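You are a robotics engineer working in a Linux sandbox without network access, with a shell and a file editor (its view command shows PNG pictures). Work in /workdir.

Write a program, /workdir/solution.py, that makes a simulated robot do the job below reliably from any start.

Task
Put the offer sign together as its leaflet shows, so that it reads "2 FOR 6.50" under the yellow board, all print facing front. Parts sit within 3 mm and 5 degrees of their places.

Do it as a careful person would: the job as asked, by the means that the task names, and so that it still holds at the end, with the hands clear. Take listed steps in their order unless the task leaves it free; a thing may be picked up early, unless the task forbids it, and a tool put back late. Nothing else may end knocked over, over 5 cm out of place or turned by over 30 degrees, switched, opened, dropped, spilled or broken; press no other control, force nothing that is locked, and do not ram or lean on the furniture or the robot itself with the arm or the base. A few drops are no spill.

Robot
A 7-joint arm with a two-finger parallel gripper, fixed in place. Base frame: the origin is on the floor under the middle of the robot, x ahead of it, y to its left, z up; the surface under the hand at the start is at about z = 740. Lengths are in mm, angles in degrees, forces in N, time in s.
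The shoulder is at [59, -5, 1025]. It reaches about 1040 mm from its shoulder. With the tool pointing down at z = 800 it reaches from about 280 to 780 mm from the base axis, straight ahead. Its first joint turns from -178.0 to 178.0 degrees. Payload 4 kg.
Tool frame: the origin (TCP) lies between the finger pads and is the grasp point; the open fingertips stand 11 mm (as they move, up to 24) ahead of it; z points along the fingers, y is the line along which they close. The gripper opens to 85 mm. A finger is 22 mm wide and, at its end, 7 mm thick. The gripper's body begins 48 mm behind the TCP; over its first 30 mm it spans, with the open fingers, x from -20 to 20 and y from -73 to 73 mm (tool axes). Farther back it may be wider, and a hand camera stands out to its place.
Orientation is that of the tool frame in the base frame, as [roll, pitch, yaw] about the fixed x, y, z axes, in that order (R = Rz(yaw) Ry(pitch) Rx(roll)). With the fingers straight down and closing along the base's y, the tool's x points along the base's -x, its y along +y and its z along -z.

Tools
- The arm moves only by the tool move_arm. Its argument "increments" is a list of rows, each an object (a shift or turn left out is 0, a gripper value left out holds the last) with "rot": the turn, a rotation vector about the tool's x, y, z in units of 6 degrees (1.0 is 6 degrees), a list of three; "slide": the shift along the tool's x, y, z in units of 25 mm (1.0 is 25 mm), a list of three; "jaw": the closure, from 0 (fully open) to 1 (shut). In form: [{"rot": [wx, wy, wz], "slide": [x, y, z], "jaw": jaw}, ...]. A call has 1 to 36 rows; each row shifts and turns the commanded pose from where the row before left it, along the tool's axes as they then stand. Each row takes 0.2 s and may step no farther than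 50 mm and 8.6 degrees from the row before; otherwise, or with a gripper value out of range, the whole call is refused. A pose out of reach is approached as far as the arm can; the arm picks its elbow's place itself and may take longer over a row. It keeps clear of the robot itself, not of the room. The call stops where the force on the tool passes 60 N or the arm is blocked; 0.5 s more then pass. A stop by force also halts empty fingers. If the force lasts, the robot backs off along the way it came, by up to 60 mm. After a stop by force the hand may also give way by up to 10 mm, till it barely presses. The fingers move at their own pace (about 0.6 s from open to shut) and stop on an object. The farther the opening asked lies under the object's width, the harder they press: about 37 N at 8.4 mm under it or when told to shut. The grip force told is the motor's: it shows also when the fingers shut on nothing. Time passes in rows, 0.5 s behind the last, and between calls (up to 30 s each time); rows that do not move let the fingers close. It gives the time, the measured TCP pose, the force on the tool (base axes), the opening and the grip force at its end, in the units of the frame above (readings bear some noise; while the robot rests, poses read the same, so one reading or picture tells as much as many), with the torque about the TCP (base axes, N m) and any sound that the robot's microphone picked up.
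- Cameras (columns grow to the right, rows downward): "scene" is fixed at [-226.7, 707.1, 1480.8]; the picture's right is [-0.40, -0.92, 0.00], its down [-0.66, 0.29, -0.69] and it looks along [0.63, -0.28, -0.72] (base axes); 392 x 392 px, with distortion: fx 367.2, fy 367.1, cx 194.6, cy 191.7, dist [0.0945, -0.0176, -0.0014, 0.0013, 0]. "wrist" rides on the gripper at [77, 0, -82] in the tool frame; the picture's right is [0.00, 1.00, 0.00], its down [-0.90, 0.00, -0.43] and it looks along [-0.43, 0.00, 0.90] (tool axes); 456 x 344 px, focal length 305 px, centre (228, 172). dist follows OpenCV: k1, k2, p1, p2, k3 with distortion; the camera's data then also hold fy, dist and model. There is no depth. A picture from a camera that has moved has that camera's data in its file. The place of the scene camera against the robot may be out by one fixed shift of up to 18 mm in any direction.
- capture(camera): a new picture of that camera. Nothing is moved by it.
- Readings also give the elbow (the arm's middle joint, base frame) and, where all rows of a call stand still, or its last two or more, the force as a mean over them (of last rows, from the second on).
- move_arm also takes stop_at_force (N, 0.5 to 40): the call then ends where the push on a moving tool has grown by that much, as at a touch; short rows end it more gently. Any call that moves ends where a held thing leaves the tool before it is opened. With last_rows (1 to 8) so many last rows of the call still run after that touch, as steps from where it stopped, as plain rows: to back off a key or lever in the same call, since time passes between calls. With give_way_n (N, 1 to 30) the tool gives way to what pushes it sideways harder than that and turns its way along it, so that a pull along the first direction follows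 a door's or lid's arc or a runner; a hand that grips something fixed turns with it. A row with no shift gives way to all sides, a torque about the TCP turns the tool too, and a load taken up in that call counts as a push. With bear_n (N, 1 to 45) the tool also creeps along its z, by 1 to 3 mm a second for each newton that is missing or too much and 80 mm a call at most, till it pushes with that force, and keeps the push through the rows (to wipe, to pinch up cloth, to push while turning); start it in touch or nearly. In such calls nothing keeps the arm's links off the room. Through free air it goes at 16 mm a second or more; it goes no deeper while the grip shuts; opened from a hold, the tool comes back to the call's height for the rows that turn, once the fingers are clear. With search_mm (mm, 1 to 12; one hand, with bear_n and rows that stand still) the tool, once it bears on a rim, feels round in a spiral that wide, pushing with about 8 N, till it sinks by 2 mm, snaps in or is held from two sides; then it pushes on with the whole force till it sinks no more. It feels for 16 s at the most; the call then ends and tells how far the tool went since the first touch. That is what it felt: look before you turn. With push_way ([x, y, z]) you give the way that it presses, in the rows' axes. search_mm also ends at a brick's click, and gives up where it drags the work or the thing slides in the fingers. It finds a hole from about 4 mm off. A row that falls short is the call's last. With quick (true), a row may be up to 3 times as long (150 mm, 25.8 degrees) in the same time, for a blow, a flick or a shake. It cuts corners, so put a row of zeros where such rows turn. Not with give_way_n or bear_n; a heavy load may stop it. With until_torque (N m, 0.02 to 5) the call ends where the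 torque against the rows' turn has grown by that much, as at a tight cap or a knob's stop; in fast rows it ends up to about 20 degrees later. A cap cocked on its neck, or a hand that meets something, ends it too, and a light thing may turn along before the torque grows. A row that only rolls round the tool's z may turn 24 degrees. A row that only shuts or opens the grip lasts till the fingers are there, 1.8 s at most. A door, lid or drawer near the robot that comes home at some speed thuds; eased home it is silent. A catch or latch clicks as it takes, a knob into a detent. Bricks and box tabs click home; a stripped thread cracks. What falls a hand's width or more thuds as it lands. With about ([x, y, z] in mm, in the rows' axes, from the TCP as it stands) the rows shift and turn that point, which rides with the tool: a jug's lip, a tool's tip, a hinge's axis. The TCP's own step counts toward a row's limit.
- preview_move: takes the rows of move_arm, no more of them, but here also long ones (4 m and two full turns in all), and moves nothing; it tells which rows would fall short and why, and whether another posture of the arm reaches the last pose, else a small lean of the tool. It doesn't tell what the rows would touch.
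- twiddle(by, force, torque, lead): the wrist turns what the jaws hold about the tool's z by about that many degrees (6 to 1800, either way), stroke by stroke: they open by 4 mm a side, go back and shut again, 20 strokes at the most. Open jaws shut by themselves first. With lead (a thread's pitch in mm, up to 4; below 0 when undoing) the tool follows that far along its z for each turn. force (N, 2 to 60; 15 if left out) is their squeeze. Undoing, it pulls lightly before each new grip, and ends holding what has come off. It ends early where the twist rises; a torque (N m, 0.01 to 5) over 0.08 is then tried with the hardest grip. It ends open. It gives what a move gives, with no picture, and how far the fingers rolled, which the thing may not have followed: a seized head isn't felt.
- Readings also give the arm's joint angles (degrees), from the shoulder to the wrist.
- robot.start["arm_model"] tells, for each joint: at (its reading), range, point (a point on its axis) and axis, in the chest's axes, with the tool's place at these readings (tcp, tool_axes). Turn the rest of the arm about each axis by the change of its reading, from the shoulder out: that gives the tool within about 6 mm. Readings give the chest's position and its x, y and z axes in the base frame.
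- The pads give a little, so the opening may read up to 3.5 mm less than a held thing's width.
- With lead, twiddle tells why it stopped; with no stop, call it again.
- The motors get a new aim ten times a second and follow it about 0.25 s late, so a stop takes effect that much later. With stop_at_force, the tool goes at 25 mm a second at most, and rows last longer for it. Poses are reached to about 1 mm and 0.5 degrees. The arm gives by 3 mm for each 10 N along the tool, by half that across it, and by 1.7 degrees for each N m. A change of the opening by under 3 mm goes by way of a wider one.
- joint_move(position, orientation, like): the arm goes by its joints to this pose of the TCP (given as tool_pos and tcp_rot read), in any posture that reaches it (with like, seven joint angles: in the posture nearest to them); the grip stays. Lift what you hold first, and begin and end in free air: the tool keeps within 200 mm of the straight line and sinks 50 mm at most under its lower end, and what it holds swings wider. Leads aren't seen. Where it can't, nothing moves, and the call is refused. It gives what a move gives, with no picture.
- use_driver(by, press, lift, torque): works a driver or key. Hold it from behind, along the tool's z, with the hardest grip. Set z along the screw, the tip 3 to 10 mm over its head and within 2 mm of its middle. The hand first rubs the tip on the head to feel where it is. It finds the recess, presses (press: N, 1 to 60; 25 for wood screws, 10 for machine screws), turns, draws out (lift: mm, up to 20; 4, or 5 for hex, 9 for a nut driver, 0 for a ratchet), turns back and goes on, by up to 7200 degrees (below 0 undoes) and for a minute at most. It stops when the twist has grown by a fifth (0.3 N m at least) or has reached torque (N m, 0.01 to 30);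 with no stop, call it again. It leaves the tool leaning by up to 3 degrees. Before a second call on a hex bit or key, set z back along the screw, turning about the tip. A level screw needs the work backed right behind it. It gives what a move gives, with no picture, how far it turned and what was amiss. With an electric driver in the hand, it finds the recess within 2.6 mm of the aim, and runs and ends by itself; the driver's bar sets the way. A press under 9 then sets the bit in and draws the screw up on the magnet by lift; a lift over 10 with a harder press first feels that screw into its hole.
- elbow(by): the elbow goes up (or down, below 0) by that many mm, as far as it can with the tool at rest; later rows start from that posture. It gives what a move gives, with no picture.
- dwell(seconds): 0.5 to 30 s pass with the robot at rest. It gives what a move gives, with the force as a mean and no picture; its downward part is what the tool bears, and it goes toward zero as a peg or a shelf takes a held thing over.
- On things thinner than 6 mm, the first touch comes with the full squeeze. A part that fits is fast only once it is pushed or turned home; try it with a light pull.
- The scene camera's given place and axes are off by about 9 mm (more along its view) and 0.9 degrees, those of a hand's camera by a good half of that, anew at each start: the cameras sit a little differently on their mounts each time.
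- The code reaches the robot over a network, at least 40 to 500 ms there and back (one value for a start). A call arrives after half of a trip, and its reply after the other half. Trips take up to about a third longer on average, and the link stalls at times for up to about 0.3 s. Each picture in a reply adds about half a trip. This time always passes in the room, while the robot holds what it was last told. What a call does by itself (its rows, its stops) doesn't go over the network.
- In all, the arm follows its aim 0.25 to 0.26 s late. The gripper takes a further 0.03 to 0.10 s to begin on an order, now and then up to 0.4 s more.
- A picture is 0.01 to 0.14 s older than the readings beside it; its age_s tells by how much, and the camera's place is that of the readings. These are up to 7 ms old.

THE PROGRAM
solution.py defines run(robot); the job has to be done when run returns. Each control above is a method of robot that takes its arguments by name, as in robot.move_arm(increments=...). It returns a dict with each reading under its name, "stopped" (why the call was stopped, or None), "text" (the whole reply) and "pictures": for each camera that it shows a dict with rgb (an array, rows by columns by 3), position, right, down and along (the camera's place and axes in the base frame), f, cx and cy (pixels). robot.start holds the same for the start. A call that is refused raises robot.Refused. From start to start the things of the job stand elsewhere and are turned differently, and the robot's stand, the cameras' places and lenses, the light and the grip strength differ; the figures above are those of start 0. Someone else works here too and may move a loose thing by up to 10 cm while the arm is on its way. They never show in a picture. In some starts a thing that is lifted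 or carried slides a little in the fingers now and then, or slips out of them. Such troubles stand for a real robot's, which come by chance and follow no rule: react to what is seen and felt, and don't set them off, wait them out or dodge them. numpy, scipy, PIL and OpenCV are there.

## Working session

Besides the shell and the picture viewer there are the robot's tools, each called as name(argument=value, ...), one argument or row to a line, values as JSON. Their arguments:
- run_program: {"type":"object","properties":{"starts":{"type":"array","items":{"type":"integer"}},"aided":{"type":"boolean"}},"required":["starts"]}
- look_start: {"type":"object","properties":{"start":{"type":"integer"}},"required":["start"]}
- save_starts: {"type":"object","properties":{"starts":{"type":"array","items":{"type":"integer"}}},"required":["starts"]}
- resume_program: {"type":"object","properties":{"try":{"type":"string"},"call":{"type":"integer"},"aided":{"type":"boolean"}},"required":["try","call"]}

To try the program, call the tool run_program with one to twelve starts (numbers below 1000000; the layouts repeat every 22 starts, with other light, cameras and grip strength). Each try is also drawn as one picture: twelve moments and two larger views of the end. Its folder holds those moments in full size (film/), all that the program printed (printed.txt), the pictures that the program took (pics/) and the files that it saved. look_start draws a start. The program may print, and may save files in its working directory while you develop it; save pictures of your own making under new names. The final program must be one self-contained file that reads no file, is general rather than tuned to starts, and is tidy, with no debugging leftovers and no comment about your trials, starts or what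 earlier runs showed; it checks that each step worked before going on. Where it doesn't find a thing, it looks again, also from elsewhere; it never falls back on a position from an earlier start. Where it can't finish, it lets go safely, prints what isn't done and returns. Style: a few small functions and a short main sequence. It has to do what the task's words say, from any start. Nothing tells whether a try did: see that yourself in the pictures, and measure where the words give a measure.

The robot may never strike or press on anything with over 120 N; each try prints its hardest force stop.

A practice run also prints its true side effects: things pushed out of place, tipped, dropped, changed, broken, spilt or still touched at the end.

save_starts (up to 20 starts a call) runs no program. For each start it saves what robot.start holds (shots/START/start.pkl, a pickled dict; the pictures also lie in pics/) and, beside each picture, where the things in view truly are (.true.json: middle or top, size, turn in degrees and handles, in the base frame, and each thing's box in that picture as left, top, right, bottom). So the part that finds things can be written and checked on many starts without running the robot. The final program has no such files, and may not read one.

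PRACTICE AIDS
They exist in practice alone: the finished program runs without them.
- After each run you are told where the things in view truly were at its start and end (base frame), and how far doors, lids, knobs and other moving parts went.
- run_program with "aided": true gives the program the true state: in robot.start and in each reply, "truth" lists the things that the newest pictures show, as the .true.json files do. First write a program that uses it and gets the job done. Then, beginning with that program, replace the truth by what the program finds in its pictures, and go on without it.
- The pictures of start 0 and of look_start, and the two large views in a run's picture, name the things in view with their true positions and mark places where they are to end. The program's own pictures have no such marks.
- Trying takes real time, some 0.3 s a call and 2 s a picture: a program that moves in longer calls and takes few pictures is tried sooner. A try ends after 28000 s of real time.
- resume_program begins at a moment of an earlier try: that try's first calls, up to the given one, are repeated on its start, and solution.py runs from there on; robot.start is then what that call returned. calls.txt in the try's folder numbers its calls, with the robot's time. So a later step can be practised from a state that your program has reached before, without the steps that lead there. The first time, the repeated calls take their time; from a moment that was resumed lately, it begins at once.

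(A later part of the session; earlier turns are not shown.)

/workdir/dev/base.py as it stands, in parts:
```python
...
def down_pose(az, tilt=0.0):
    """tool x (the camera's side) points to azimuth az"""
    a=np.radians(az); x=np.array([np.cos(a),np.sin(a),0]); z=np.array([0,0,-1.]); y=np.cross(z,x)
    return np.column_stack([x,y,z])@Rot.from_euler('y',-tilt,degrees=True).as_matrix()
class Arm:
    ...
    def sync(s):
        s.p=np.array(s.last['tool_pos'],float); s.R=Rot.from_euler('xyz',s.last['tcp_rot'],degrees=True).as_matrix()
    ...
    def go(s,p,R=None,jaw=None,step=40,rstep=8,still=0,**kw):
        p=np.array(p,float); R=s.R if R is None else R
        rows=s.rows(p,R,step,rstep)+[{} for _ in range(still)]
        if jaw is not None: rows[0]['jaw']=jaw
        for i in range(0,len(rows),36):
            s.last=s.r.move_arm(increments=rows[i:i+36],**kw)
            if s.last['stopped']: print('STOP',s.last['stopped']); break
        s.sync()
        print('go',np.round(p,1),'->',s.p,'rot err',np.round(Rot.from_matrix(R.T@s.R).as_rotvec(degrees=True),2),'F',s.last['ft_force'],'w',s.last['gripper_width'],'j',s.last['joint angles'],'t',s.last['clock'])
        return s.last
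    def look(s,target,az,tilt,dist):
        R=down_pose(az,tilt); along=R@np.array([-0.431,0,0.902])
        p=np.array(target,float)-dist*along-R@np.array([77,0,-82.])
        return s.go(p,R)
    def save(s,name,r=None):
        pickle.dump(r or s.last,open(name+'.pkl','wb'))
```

View /workdir/runs/004_start20/film.png

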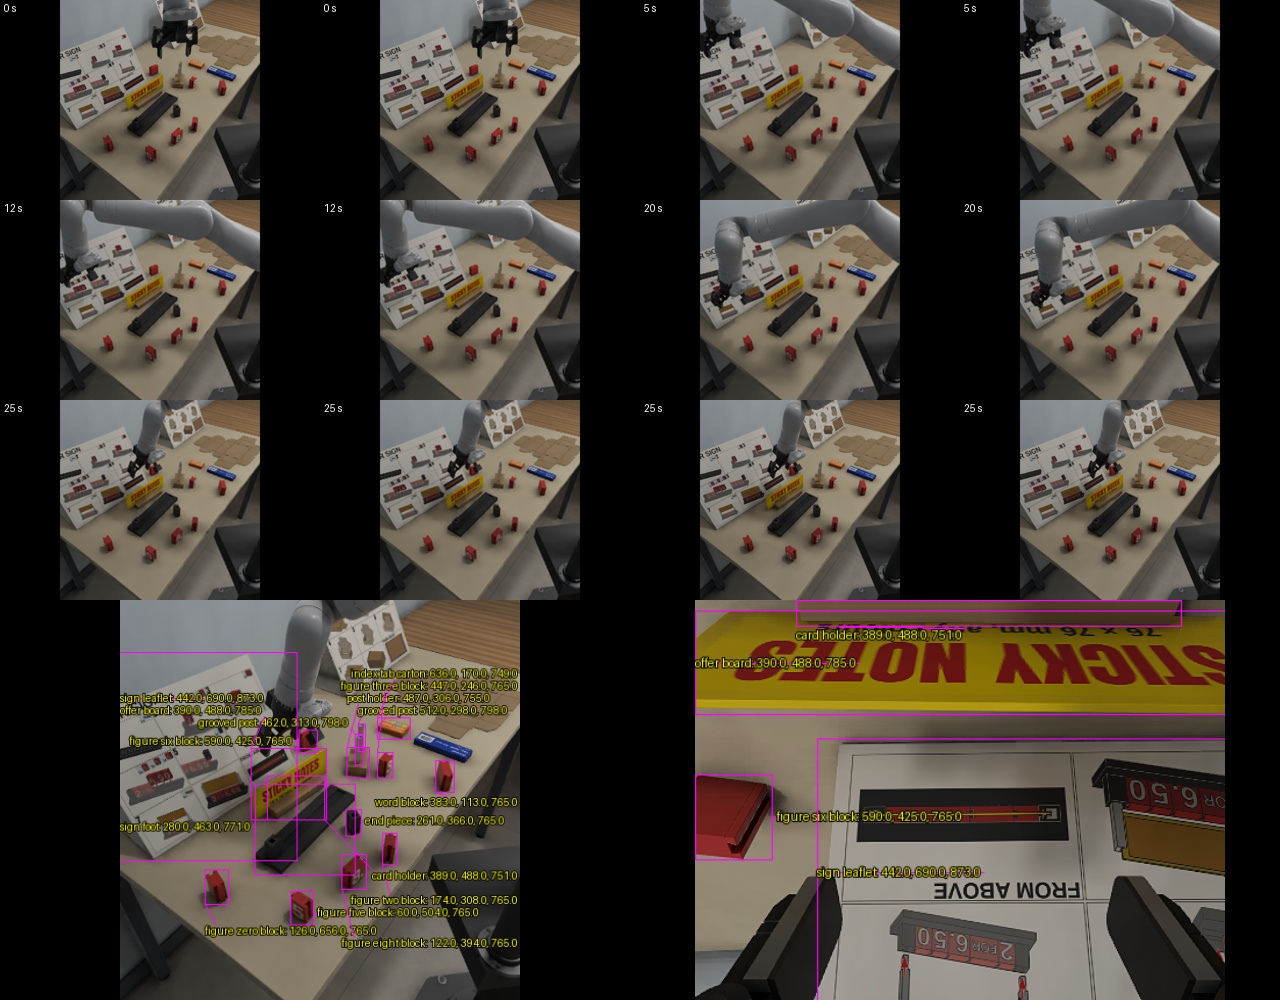

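```bash
cd /workdir; cat > dev/sheet.py <<'EOF'
import sys
from PIL import Image, ImageDraw
# sheet.py out cols scale rot files...
out,cols,sc,rot=sys.argv[1],int(sys.argv[2]),float(sys.argv[3]),int(sys.argv[4]); fs=sys.argv[5:]
ims=[Image.open(f).convert('RGB').rotate(rot) for f in fs]
w=int(max(i.width for i in ims)*sc);h=int(max(i.height for i in ims)*sc)
S=Image.new('RGB',(cols*w,-(-len(ims)//cols)*h))
for k,i in enumerate(ims):
    S.paste(i.resize((int(i.width*sc),int(i.height*sc)),Image.LANCZOS),((k%cols)*w,(k//cols)*h))
    ImageDraw.Draw(S).text(((k%cols)*w+3,(k//cols)*h+3),fs[k].split('/')[-1],fill=(0,255,255))
S.save(out)
EOF
P=runs/004_start20/pics; python3 dev/sheet.py pics/a.png 2 2 180 $P/003_wrist.png $P/006_wrist.png $P/008_wrist.png $P/011_wrist.png;  python3 dev/sheet.py pics/b.png 2 2 180 $P/015_wrist.png $P/018_wrist.png $P/020_wrist.png $P/022_wrist.png
```

```text
(no output)
```

View /workdir/pics/a.png

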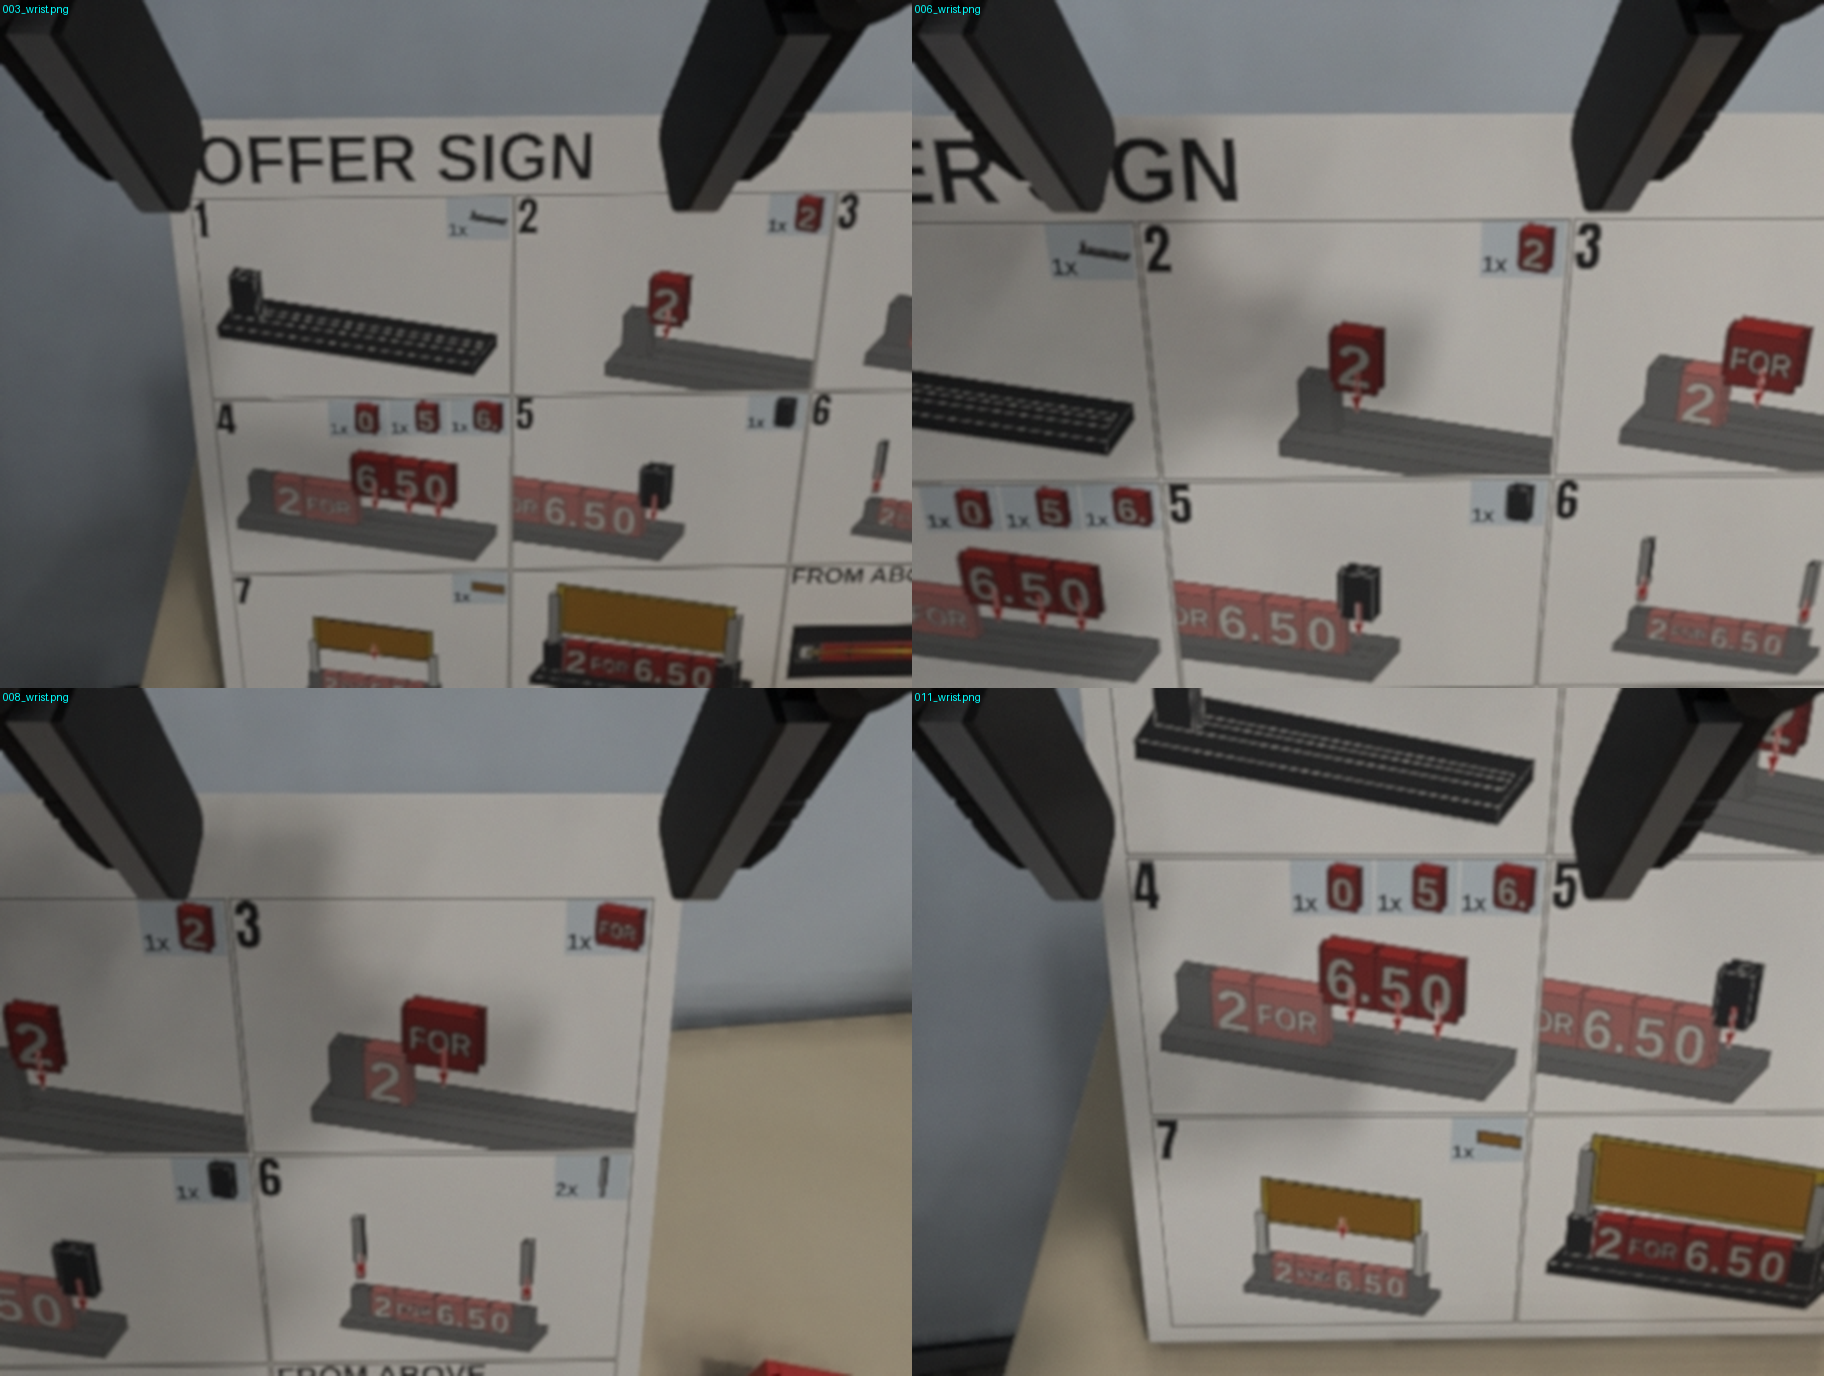

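View /workdir/pics/b.png

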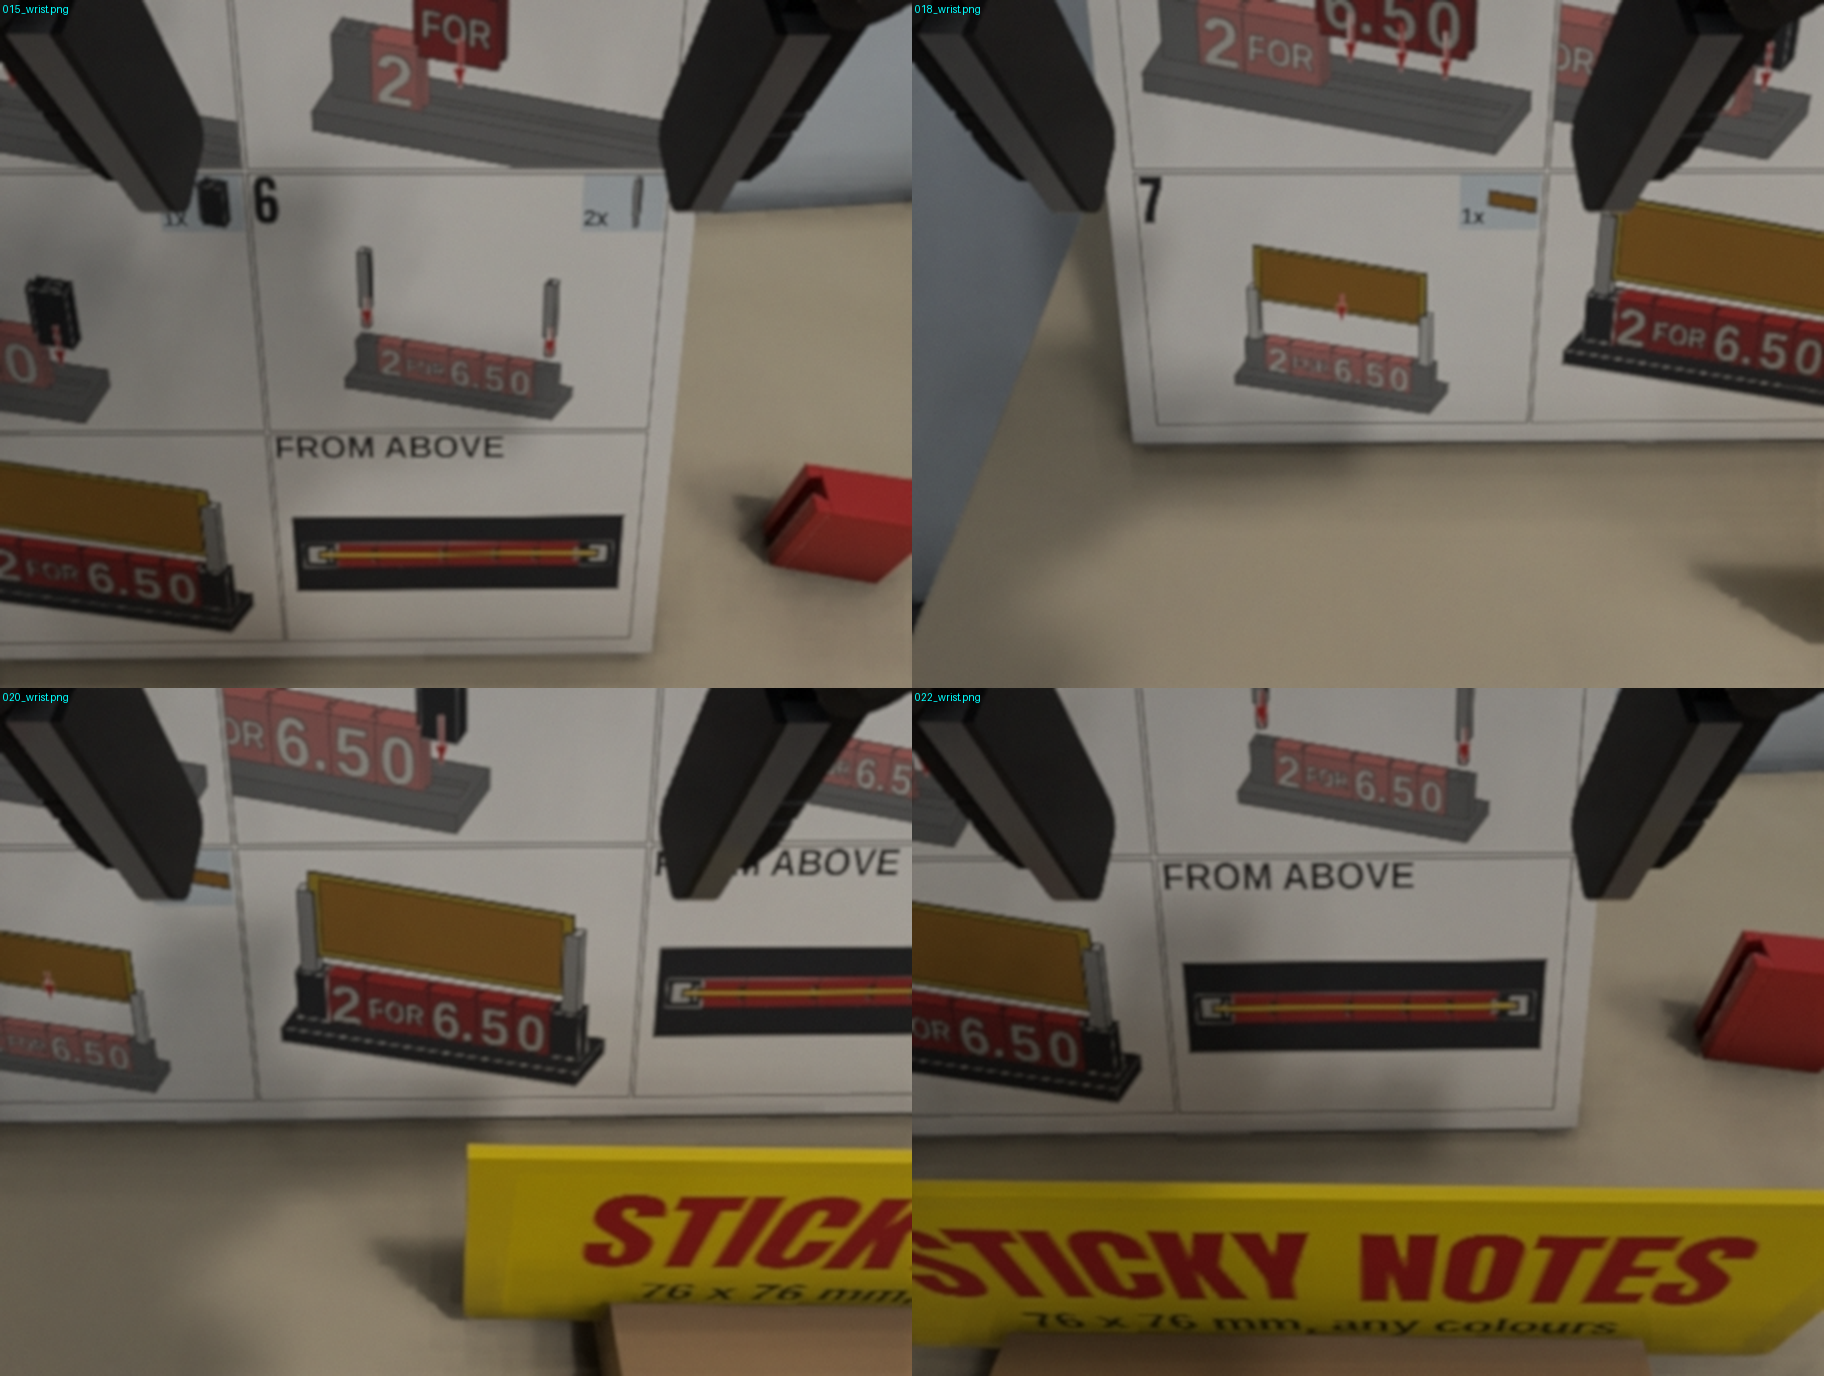

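```bash
cd /workdir; python3 dev/sheet.py pics/a.png 5 0.8 0 $(for s in $(seq 0 19); do echo shots/$s/pics/000_wrist.png; done)
cat dev/base.py > solution.py; cat >> solution.py <<'EOF'
def run(robot):
    a=Arm(robot)
    T={t['name']:t for t in robot.start['truth']}
    def shot(name,off,daz,tilt,dist):
        t=T[name]; y=np.radians(t['yaw']); u=np.array([np.cos(y),np.sin(y),0]); n=np.array([-u[1],u[0],0])
        tg=np.array(t['centre'])+u*off[0]+n*off[1]+[0,0,off[2]]
        a.look(tg,t['yaw']+daz,tilt,dist)
        r=robot.dwell(seconds=0.5); a.last=r; a.sync()
        r=robot.capture(camera='wrist'); print('   ',r['tool_pos']); a.n+=1; a.save('v%02d'%a.n,r)
    a.go([350,400,1000],down_pose(135))
    for i in range(4):
        r=robot.dwell(seconds=0.5); print(r['clock'],r['tool_pos'],r['tcp_rot'])
    for d in ([0,0,0],[.3,0,0],[.3,0,0],[.3,0,0],[-.3,0,0],[-.3,0,0],[-.3,0,0],[0,.3,0],[0,.3,0],[0,-.6,0],[0,0,.3],[0,0,.3],[0,0,-.6],[10,0,0],[-10,0,0],[0,10,0],[0,-10,0],[0,0,40],[0,0,-40],[0,0,0],[0,0,0]):
        r=robot.move_arm(increments=[{'slide':[x/25 for x in d]}]); print(d,r['clock'],np.round(down_pose(135).T@(np.array(r['tool_pos'])-[350,400,1000]),2),r['tcp_rot'])
    a.last=r;a.sync()
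    shot('sign foot',[0,0,0],180,-15,330)
    shot('sign foot',[110,0,-19],180,-25,150)
    shot('sign foot',[-115,0,31],180,-25,130)
    shot('sign foot',[-115,0,31],90,-10,140)
    shot('sign foot',[-115,0,31],0,10,135)
    shot('sign foot',[-115,0,31],45,0,135)
    a.go(a.p+[0,0,60])
    shot('end piece',[0,0,25],90,-25,135)
    shot('end piece',[0,0,25],180,10,135)
    shot('end piece',[0,0,25],135,10,135)
    a.go(a.p+[0,0,60])
    shot('word block',[0,0,25],0,10,145)
    shot('word block',[0,0,25],90,-25,135)
    shot('word block',[0,0,25],135,10,135)
    shot('word block',[0,0,25],180,10,145)
    a.go(a.p+[0,0,120])
    shot('grooved post',[0,0,52],-90,-25,200)
    shot('grooved post',[0,0,52],-90,-25,135)
    shot('grooved post',[0,0,52],-45,10,135)
    shot('grooved post',[0,0,52],-15,20,145)
    shot('grooved post',[0,0,0],-15,35,200)
EOF
```

```text
(no output)
```

View /workdir/pics/a.png

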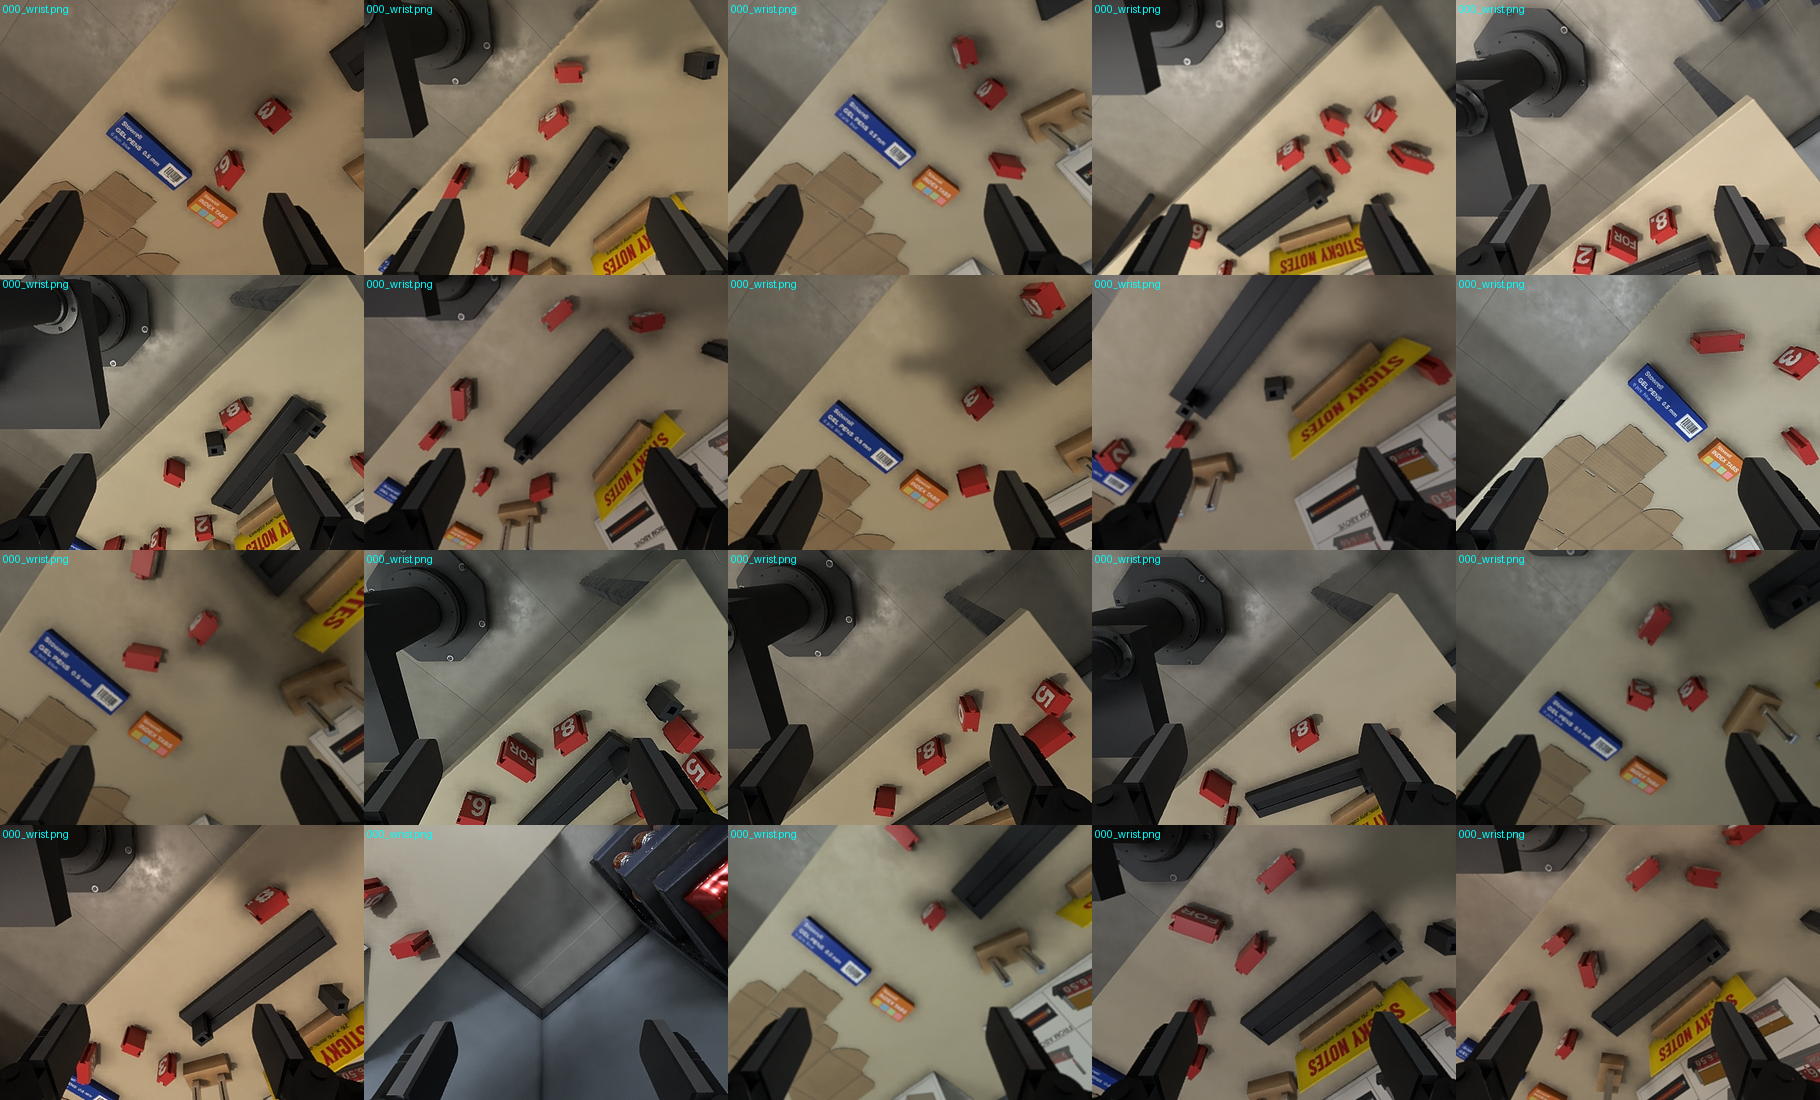

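run_program(
  starts=[0],
  aided=true,
)

```text
start 0: the program crashed; ended at 36 s after 29 calls; force stops 0; side effects: none; picture: runs/005_start0/film.png
truly, at the start (base frame, mm): sign foot middle [332.0, 477.0, 771.0], turned -47.0 degrees; figure two block middle [219.0, 327.0, 765.0], turned -30.0 degrees; word block middle [214.0, 633.0, 765.0], turned 27.0 degrees; figure six block middle [576.0, 226.0, 765.0], turned -29.0 degrees; figure five block middle [445.0, 593.0, 765.0], turned 152.0 degrees; figure zero block middle [317.0, 328.0, 765.0], turned -178.0 degrees; end piece middle [99.0, 563.0, 765.0], turned -49.0 degrees; grooved post middle [556.0, 491.0, 798.0], turned -136.0 degrees; grooved post middle [592.0, 454.0, 798.0], turned -136.0 degrees; offer board middle [432.0, 512.0, 785.0], turned -44.0 degrees; figure three block middle [483.0, 281.0, 765.0], turned -40.0 degrees; pen carton middle [559.0, 99.0, 749.0], turned 44.0 degrees; index tab carton middle [672.0, 205.0, 749.0], turned 49.0 degrees; brown mailer left inner wall middle [654.0, 47.0, 741.0], turned to 0.0 degrees (shut 90.0, open 0.0); brown mailer left wall top middle [677.0, 23.0, 741.0], turned to 0.0 degrees (shut 90.0, open 0.0); brown mailer left front ear middle [650.0, -67.0, 741.0], turned to -0.0 degrees (shut 90.0, open 0.0)
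truly, at the end (base frame, mm): sign foot middle [332.0, 477.0, 771.0], turned -47.0 degrees; figure two block middle [219.0, 327.0, 765.0], turned -30.0 degrees; word block middle [214.0, 633.0, 765.0], turned 27.0 degrees; figure six block middle [576.0, 226.0, 765.0], turned -29.0 degrees; figure five block middle [445.0, 593.0, 765.0], turned 152.0 degrees; figure zero block middle [317.0, 328.0, 765.0], turned -178.0 degrees; end piece middle [99.0, 563.0, 765.0], turned -49.0 degrees; grooved post middle [556.0, 491.0, 798.0], turned -136.0 degrees; grooved post middle [592.0, 454.0, 798.0], turned -136.0 degrees; offer board middle [432.0, 512.0, 785.0], turned -44.0 degrees; card holder middle [432.0, 511.0, 751.0], turned -44.0 degrees; figure eight block middle [158.0, 430.0, 765.0], turned -50.0 degrees; figure three block middle [483.0, 281.0, 765.0], turned -40.0 degrees; post holder middle [574.0, 473.0, 755.0], turned -46.0 degrees; sign leaflet middle [530.0, 745.0, 873.0], turned -48.0 degrees
truly, parts that move: brown mailer left inner wall turns from 90 (shut) to 0 (open) degrees: 0 at the start, 0 to 0 on the way, 0 at the end; brown mailer left wall top turns from 90 (shut) to 0 (open) degrees: 0 at the start, 0 to 0 on the way, 0 at the end; brown mailer left front ear turns from 90 (shut) to 0 (open) degrees: -0 at the start, -0 to -0 on the way, -0 at the end
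go [ 350.  400. 1000.] -> [ 351.4  401.5 1000.9] rot err [ 0.2 -0.3  0.2] F [0.3, 0.2, -0.3] w 85.3 j [32.9, 32.3, -36.4, 77.5, 19.2, 76.7, 65.3] t 2.2
3.6 [351.3, 400.8, 1001.1] [-180.0, 0.1, 135.0]
5.1 [351.3, 400.8, 1001.1] [-180.0, 0.1, 135.0]
6.6 [351.3, 400.8, 1001.1] [-180.0, 0.1, 135.0]
8.1 [351.3, 400.8, 1001.1] [-180.0, 0.1, 135.0]
[0, 0, 0] 9.2 [-0.35  1.48 -1.1 ] [-180.0, 0.1, 135.0]
[0.3, 0, 0] 10.4 [-0.35  1.48 -1.1 ] [-180.0, 0.1, 135.0]
[0.3, 0, 0] 11.6 [ 0.64  0.92 -1.1 ] [-180.0, 0.1, 135.0]
[0.3, 0, 0] 12.7 [ 0.49  0.92 -1.2 ] [-180.0, 0.1, 135.0]
[-0.3, 0, 0] 13.9 [ 0.57  1.13 -0.1 ] [-179.9, 0.1, 135.0]
[-0.3, 0, 0] 15.0 [0.21 0.07 0.  ] [-180.0, 0.1, 135.0]
[-0.3, 0, 0] 16.2 [0.28 0.14 0.  ] [-180.0, 0.1, 135.0]
[0, 0.3, 0] 17.3 [0.28 0.14 0.  ] [-180.0, 0.1, 135.0]
[0, 0.3, 0] 18.5 [-0.07  0.64 -0.2 ] [-179.9, 0.1, 135.0]
[0, -0.6, 0] 19.6 [ 0.07  0.64 -0.5 ] [-180.0, 0.1, 135.0]
[0, 0, 0.3] 20.8 [ 0.07  0.64 -0.5 ] [-180.0, 0.1, 135.0]
[0, 0, 0.3] 22.0 [-0.07 -0.07  0.2 ] [-180.0, 0.1, 135.0]
[0, 0, -0.6] 23.1 [ 0.   0.  -0.6] [-180.0, 0.1, 135.0]
[10, 0, 0] 24.3 [ 9.69 -0.07  0.1 ] [-179.9, 0.1, 134.9]
[-10, 0, 0] 25.5 [ 0.28 -0.   -0.5 ] [-180.0, 0.1, 135.0]
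[0, 10, 0] 26.6 [-0.42 10.18 -0.4 ] [-180.0, 0.1, 135.0]
[0, -10, 0] 27.8 [-0.21  0.07  0.3 ] [-180.0, 0.1, 135.0]
[0, 0, 40] 28.9 [ 0.57  0.57 39.6 ] [-179.9, 0.1, 135.0]
[0, 0, -40] 30.1 [-0.42 -0.14  0.2 ] [-180.0, 0.1, 135.0]
[0, 0, 0] 31.3 [-0.49  0.07 -0.2 ] [-179.9, 0.1, 135.0]
[0, 0, 0] 32.4 [-0.49  0.07 -0.3 ] [-180.0, 0.1, 135.0]
go [327.1 482.3 996.2] -> [326.2 483.  995.6] rot err [ 0.13 -0.1  -0.1 ] F [-0.2, 1.0, -0.9] w 85.3 j [31.9, 38.8, -40.4, 71.2, 10.5, 71.9, 66.0] t 34.0
Traceback (most recent call last):
  File "solution.py", line 55, in run
    shot('sign foot',[0,0,0],180,-15,330)
    ~~~~^^^^^^^^^^^^^^^^^^^^^^^^^^^^^^^^^
  File "solution.py", line 48, in shot
    r=robot.capture(camera='wrist'); print('   ',r['tool_pos']); a.n+=1; a.save('v%02d'%a.n,r)
                                                 ~^^^^^^^^^^^^
KeyError: 'tool_pos'
```

```bash
cd /workdir; python3 - <<'EOF'
import re
b=open('dev/base.py').read()
b=b.replace("""            if s.last['stopped']: print('STOP',s.last['stopped']); break
        s.sync()
        print('go',np.round(p,1),'->',s.p,'rot err',np.round(Rot.from_matrix(R.T@s.R).as_rotvec(degrees=True),2),'F',s.last['ft_force'],'w',s.last['gripper_width'],'j',s.last['joint angles'],'t',s.last['clock'])
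""","""            if s.last['stopped']: print('STOP',s.last['stopped']); break
        s.sync()
        print('go',np.round(p,1),'err',np.round(s.p-p,1),np.round(Rot.from_matrix(R.T@s.R).as_rotvec(degrees=True),1),'F',s.last['ft_force'],'w',s.last['gripper_width'],'j7',s.last['joint angles'][6])
        if not s.last['stopped']: s.p,s.R=p,R
""")
open('dev/base.py','w').write(b)
s=open('solution.py').read()
s=s[s.index('def run'):]
s=s[:s.index('    for i in range(4)')]+s[s.index("    shot('sign foot',[0,0,0]"):]
s=s.replace("r=robot.dwell(seconds=0.5); a.last=r; a.sync()","a.last=robot.dwell(seconds=0.5)").replace("print('   ',r['tool_pos']);","r={**a.last,**r};")
open('solution.py','w').write(b+s)
import pickle,numpy as np
from scipy.spatial.transform import Rotation as Rot
for s in range(0,22,4):
    d=pickle.load(open(f'shots/{s}/start.pkl','rb')); w=d['pictures']['wrist']
    R=Rot.from_euler('xyz',d['tcp_rot'],degrees=True).as_matrix()
    print(np.round(R.T@(w['position']-np.array(d['tool_pos'])),2),np.round(R.T@w['along'],4),np.round(R.T@w['right'],4),{k:v for k,v in w.items() if k not in('rgb','right','down')})
EOF
```

```text
[ 76.8   0.3 -81.9] [-4.311e-01 -3.000e-04  9.024e-01] [7.e-04 1.e+00 7.e-04] {'position': array([ 362.4,  148.7, 1103. ]), 'along': array([ 4.311e-01, -3.000e-04, -9.024e-01]), 'f': 305.1, 'cx': 228.0, 'cy': 172.0, 'age_s': 0.053}
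[ 76.9   0.4 -81.6] [-4.311e-01  3.000e-04  9.023e-01] [-0.0017  1.     -0.0011] {'position': array([-179. ,  448.6, 1097.7]), 'along': array([ 4.311e-01,  3.000e-04, -9.023e-01]), 'f': 305.1, 'cx': 228.0, 'cy': 172.0, 'age_s': 0.04}
[ 77.1    0.74 -81.4 ] [-4.300e-01 -6.000e-04  9.028e-01] [5.e-04 1.e+00 9.e-04] {'position': array([ 264.7,  366.9, 1117.4]), 'along': array([ 0.43  ,  0.001 , -0.9028]), 'f': 305.1, 'cx': 228.0, 'cy': 172.0, 'age_s': 0.022}
[ 76.8   0.3 -81.7] [-4.294e-01 -8.000e-04  9.031e-01] [-1.1e-03  1.0e+00  3.0e-04] {'position': array([-133.5,  460.8, 1091.3]), 'along': array([ 4.294e-01, -8.000e-04, -9.031e-01]), 'f': 305.1, 'cx': 228.0, 'cy': 172.0, 'age_s': 0.04}
[ 76.8  -0.5 -81.6] [-4.301e-01  5.000e-04  9.028e-01] [ 0.0012  1.     -0.    ] {'position': array([ 423.4, -213.4, 1113. ]), 'along': array([ 4.301e-01,  5.000e-04, -9.028e-01]), 'f': 305.1, 'cx': 228.0, 'cy': 172.0, 'age_s': 0.033}
[ 76.6  -0.3 -81.7] [-4.299e-01  9.000e-04  9.029e-01] [ 0.     1.    -0.001] {'position': array([ 159.3,  394.5, 1147.5]), 'along': array([ 4.299e-01,  9.000e-04, -9.029e-01]), 'f': 305.1, 'cx': 228.0, 'cy': 172.0, 'age_s': 0.132}
```

run_program(
  starts=[9],
  aided=true,
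)

```text
start 9: the program ran to its end; ended at 65 s after 58 calls; force stops 0; side effects: none; picture: runs/006_start9/film.png
truly, at the start (base frame, mm): sign foot middle [394.0, 401.0, 771.0], turned -44.0 degrees; figure two block middle [363.0, 270.0, 765.0], turned 57.0 degrees; word block middle [489.0, 122.0, 765.0], turned 94.0 degrees; figure six block middle [667.0, 292.0, 765.0], turned -143.0 degrees; figure five block middle [108.0, 606.0, 765.0], turned 114.0 degrees; figure zero block middle [475.0, 540.0, 765.0], turned -42.0 degrees; end piece middle [259.0, 414.0, 765.0], turned -112.0 degrees; grooved post middle [607.0, 419.0, 798.0], turned -130.0 degrees; grooved post middle [647.0, 385.0, 798.0], turned -130.0 degrees; offer board middle [416.0, 511.0, 785.0], turned -41.0 degrees; pen carton middle [594.0, 64.0, 749.0], turned 44.0 degrees; brown mailer left inner wall middle [689.0, 12.0, 741.0], turned to 0.0 degrees (shut 90.0, open 0.0); figure three block middle [518.0, 245.0, 765.0], turned -40.0 degrees; brown mailer left wall top middle [713.0, -12.0, 741.0], turned to 0.0 degrees (shut 90.0, open 0.0); brown mailer left front ear middle [685.0, -102.0, 741.0], turned to -0.0 degrees (shut 90.0, open 0.0); brown mailer left outer wall middle [736.0, -36.0, 741.0], turned to -0.0 degrees (shut 90.0, open 0.0)
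truly, at the end (base frame, mm): sign foot middle [394.0, 401.0, 771.0], turned -44.0 degrees; figure two block middle [363.0, 270.0, 765.0], turned 57.0 degrees; word block middle [489.0, 122.0, 765.0], turned 94.0 degrees; figure six block middle [667.0, 292.0, 765.0], turned -143.0 degrees; figure five block middle [108.0, 606.0, 765.0], turned 114.0 degrees; figure zero block middle [475.0, 540.0, 765.0], turned -42.0 degrees; end piece middle [259.0, 414.0, 765.0], turned -112.0 degrees; grooved post middle [607.0, 419.0, 798.0], turned -130.0 degrees; grooved post middle [647.0, 385.0, 798.0], turned -130.0 degrees; offer board middle [416.0, 511.0, 785.0], turned -41.0 degrees; figure three block middle [518.0, 245.0, 765.0], turned -40.0 degrees; index tab carton middle [707.0, 170.0, 749.0], turned 49.0 degrees; pen carton middle [594.0, 64.0, 749.0], turned 44.0 degrees; post holder middle [627.0, 402.0, 755.0], turned -40.0 degrees; brown mailer left inner wall middle [689.0, 12.0, 741.0], turned to 0.0 degrees (shut 90.0, open 0.0); brown mailer left wall top middle [713.0, -12.0, 741.0], turned to 0.0 degrees (shut 90.0, open 0.0)
truly, parts that move: brown mailer left inner wall turns from 90 (shut) to 0 (open) degrees: 0 at the start, 0 to 0 on the way, 0 at the end; brown mailer left wall top turns from 90 (shut) to 0 (open) degrees: 0 at the start, 0 to 0 on the way, 0 at the end; brown mailer left front ear turns from 90 (shut) to 0 (open) degrees: -0 at the start, -0 to -0 on the way, -0 at the end; brown mailer left outer wall turns from 90 (shut) to 0 (open) degrees: -0 at the start, -0 to -0 on the way, -0 at the end; brown mailer left lid wing turns from 90 (shut) to 0 (open) degrees: 0 at the start, 0 to 0 on the way, 0 at the end
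go [ 350.  400. 1000.] err [ 1.   0.6 -0.5] [ 0.4 -0.1  0.1] F [0.4, 0.9, 0.5] w 85.3 j7 61.0
go [388.8 406.  996.2] err [ 0.9  0.6 -0.4] [-0.1 -0.   0. ] F [0.0, 0.2, 1.5] w 85.3 j7 73.9
go [497.4 301.2 795.1] err [0.1 0.1 0.1] [ 0.1  0.1 -0.1] F [0.5, 0.0, -0.2] w 85.3 j7 95.0
go [335.7 457.3 825.1] err [0.2 0.8 0.3] [ 0.1 -0.4 -0.1] F [-0.6, -0.2, 0.0] w 85.3 j7 73.0
go [294.5 463.6 842.7] err [-0.8  0.9  0.3] [-0.1  0.2  0.3] F [0.4, -0.3, -0.1] w 85.3 j7 -23.3
go [302.9 489.  844.4] err [ 0.3  0.6 -0.1] [ 0. -0.  0.] F [0.6, 0.0, -1.0] w 85.3 j7 -84.9
go [292.5 480.6 841.8] err [-0.7  0.4 -0.4] [-0.1 -0.1 -0.1] F [-0.7, -0.7, 0.2] w 85.3 j7 -57.0
go [292.5 480.6 901.8] err [-0.3  0.8 -0.7] [-0.1 -0.1  0.1] F [-0.1, -0.2, -0.3] w 85.3 j7 -58.0
go [227.6 426.7 818.1] err [-1.1  0.8  0.8] [ 0.3  0.1 -0. ] F [0.6, 0.2, -0.1] w 85.3 j7 -106.4
go [254.6 403.2 832.4] err [ 0.3  1.1 -0. ] [ 0.1 -0.  -0.2] F [0.1, -0.9, 0.3] w 85.3 j7 -4.7
go [248.3 409.5 832.4] err [0.1 0.2 0.1] [-0.2 -0.  -0. ] F [0.6, 0.3, -0.2] w 85.3 j7 -36.2
go [248.3 409.5 892.4] err [0.4 0.4 0.9] [-0.1  0.1 -0.2] F [0.0, -0.4, -0.4] w 85.3 j7 -36.8
go [489.4 116.2 840.6] err [-0.1 -0.  -0.8] [ 0.2  0.1 -0.1] F [0.5, -1.2, -0.9] w 85.3 j7 56.1
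go [522.8 124.4 818.1] err [-1.3  0.1  0.1] [-0.4  0.  -0.1] F [0.0, 0.0, 0.3] w 85.3 j7 150.9
go [496.6 130.8 832.4] err [-0.4  0.8 -0.6] [ 0.  -0.2 -0.3] F [-0.7, -0.2, 0.3] w 85.3 j7 167.0
go [488.6 127.8 840.6] err [ 2.2  1.7 -3.8] [ 3.2 -0.1 17.8] F [-0.3, -0.2, 0.0] w 85.3 j7 175.5
go [488.6 127.8 960.6] err [ 1.2  1.8 -3.5] [ 3.2  0.  17.8] F [-0.3, -0.3, 0.1] w 85.3 j7 175.3
go [672.5 363.6 943.1] err [   2.8 -108.2    0.4] [ -2.7  -5.9 -16.6] F [0.4, 0.2, -0.2] w 85.3 j7 132.0
go [672.9 363.2 878.1] err [  15.5 -102.6    2.5] [ -2.7  -5.8 -16.7] F [0.1, -0.3, -0.4] w 85.3 j7 132.1
go [658.6 386.  892.4] err [   7.3 -108.5   -0.2] [ -4.5 -10.6 -12.9] F [0.1, 0.0, -0.1] w 85.3 j7 128.2
go [644.5 383.2 900.8] err [   6.6 -112.1   -2.4] [ -1.5 -10.5 -14.1] F [-0.2, 0.5, -0.6] w 85.3 j7 153.9
go [594.6 348.3 873.3] err [  22.9 -119.4  -12.7] [ -5.2 -10.7 -13.3] F [0.7, 0.5, -0.1] w 85.3 j7 136.5
```

```bash
cd /workdir; ls runs/006_start9 | tr '\n' ' '; python3 - <<'EOF'
import pickle,numpy as np,glob,cv2
from scipy.spatial.transform import Rotation as Rot
fs=sorted(glob.glob('runs/006_start9/**/v*.pkl',recursive=True))
ims=[]
for f in fs:
    d=pickle.load(open(f,'rb')); w=d['pictures']['wrist']
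    R=Rot.from_euler('xyz',d['tcp_rot'],degrees=True).as_matrix()
    print(f[-7:],np.round(R.T@(w['position']-np.array(d['tool_pos'])),2),np.round(R.T@w['along'],4),np.round(R.T@w['right'],4))
    ims.append(w['rgb'])
def g(i): return (255*(i/255.)**0.6).astype('uint8')
def sheet(idx,name,gam=True):
    L=[cv2.resize((g(ims[i]) if gam else ims[i])[20:320,78:378] if i else cv2.resize(g(ims[i])[:,56:400],(300,300)),None,fx=2,fy=2,interpolation=cv2.INTER_CUBIC) for i in idx]
    cv2.imwrite(name,np.vstack([np.hstack(L[:3]),np.hstack(L[3:])])[...,::-1])
sheet(range(6),'pics/a.png'); sheet([6,7,8,9,10,12],'pics/b.png')
EOF
```

```text
calls.txt film film.png pics printed.txt solution.py v01.pkl v02.pkl v03.pkl v04.pkl v05.pkl v06.pkl v07.pkl v08.pkl v09.pkl v10.pkl v11.pkl v12.pkl v13.pkl v14.pkl v15.pkl v16.pkl v17.pkl v18.pkl v01.pkl [ 77.3   -0.33 -81.46] [-0.432  -0.      0.9018] [4.e-04 1.e+00 1.e-04]
v02.pkl [ 7.733e+01 -2.000e-02 -8.170e+01] [-4.314e-01  1.000e-04  9.022e-01] [-0.e+00  1.e+00 -1.e-04]
v03.pkl [ 77.27  -0.09 -81.4 ] [-4.313e-01 -2.000e-04  9.022e-01] [-1.e-04  1.e+00  3.e-04]
v04.pkl [ 76.8   -0.24 -81.49] [-0.43    0.0023  0.9029] [ 2.0e-04  1.0e+00 -2.4e-03]
v05.pkl [ 7.650e+01  2.000e-02 -8.173e+01] [-4.279e-01  8.000e-04  9.038e-01] [ 5.e-04  1.e+00 -7.e-04]
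v06.pkl [ 76.67  -0.35 -81.83] [-0.4299  0.0018  0.9029] [ 1.0e-04  1.0e+00 -2.1e-03]
v07.pkl [ 76.72  -0.12 -81.74] [-4.287e-01  8.000e-04  9.035e-01] [-3.0e-04  1.0e+00 -1.1e-03]
v08.pkl [ 76.79  -0.1  -81.98] [-0.4309  0.0015  0.9024] [-6.e-04  1.e+00 -2.e-03]
v09.pkl [ 76.44  -0.14 -81.61] [-0.4294  0.0024  0.9031] [-6.000e-04  9.999e-01 -3.000e-03]
v10.pkl [ 77.28  -0.21 -81.82] [-4.324e-01  8.000e-04  9.017e-01] [ 2.e-04  1.e+00 -8.e-04]
v11.pkl [ 77.23   0.37 -81.39] [-0.4314 -0.0013  0.9022] [-3.000e-04  9.999e-01  1.400e-03]
v12.pkl [ 76.95   0.3  -81.82] [-0.4294 -0.0017  0.9031] [6.0e-04 1.0e+00 2.1e-03]
v13.pkl [ 76.74   0.19 -81.87] [-0.4285 -0.0018  0.9035] [3.0e-04 1.0e+00 2.2e-03]
v14.pkl [ 7.771e+01  4.000e-02 -8.140e+01] [-4.326e-01 -6.000e-04  9.016e-01] [1.e-04 1.e+00 7.e-04]
v15.pkl [ 7.725e+01  2.000e-02 -8.144e+01] [-0.4325 -0.0012  0.9016] [-4.0e-04  1.0e+00  1.2e-03]
v16.pkl [ 77.13   0.15 -81.51] [-4.313e-01 -9.000e-04  9.022e-01] [0.0012 1.     0.0016]
v17.pkl [ 77.1    0.21 -81.6 ] [-0.4296 -0.0011  0.903 ] [9.0e-04 1.0e+00 1.5e-03]
v18.pkl [ 76.81   0.36 -81.63] [-0.4294 -0.0012  0.9031] [0.0011 1.     0.0019]
```

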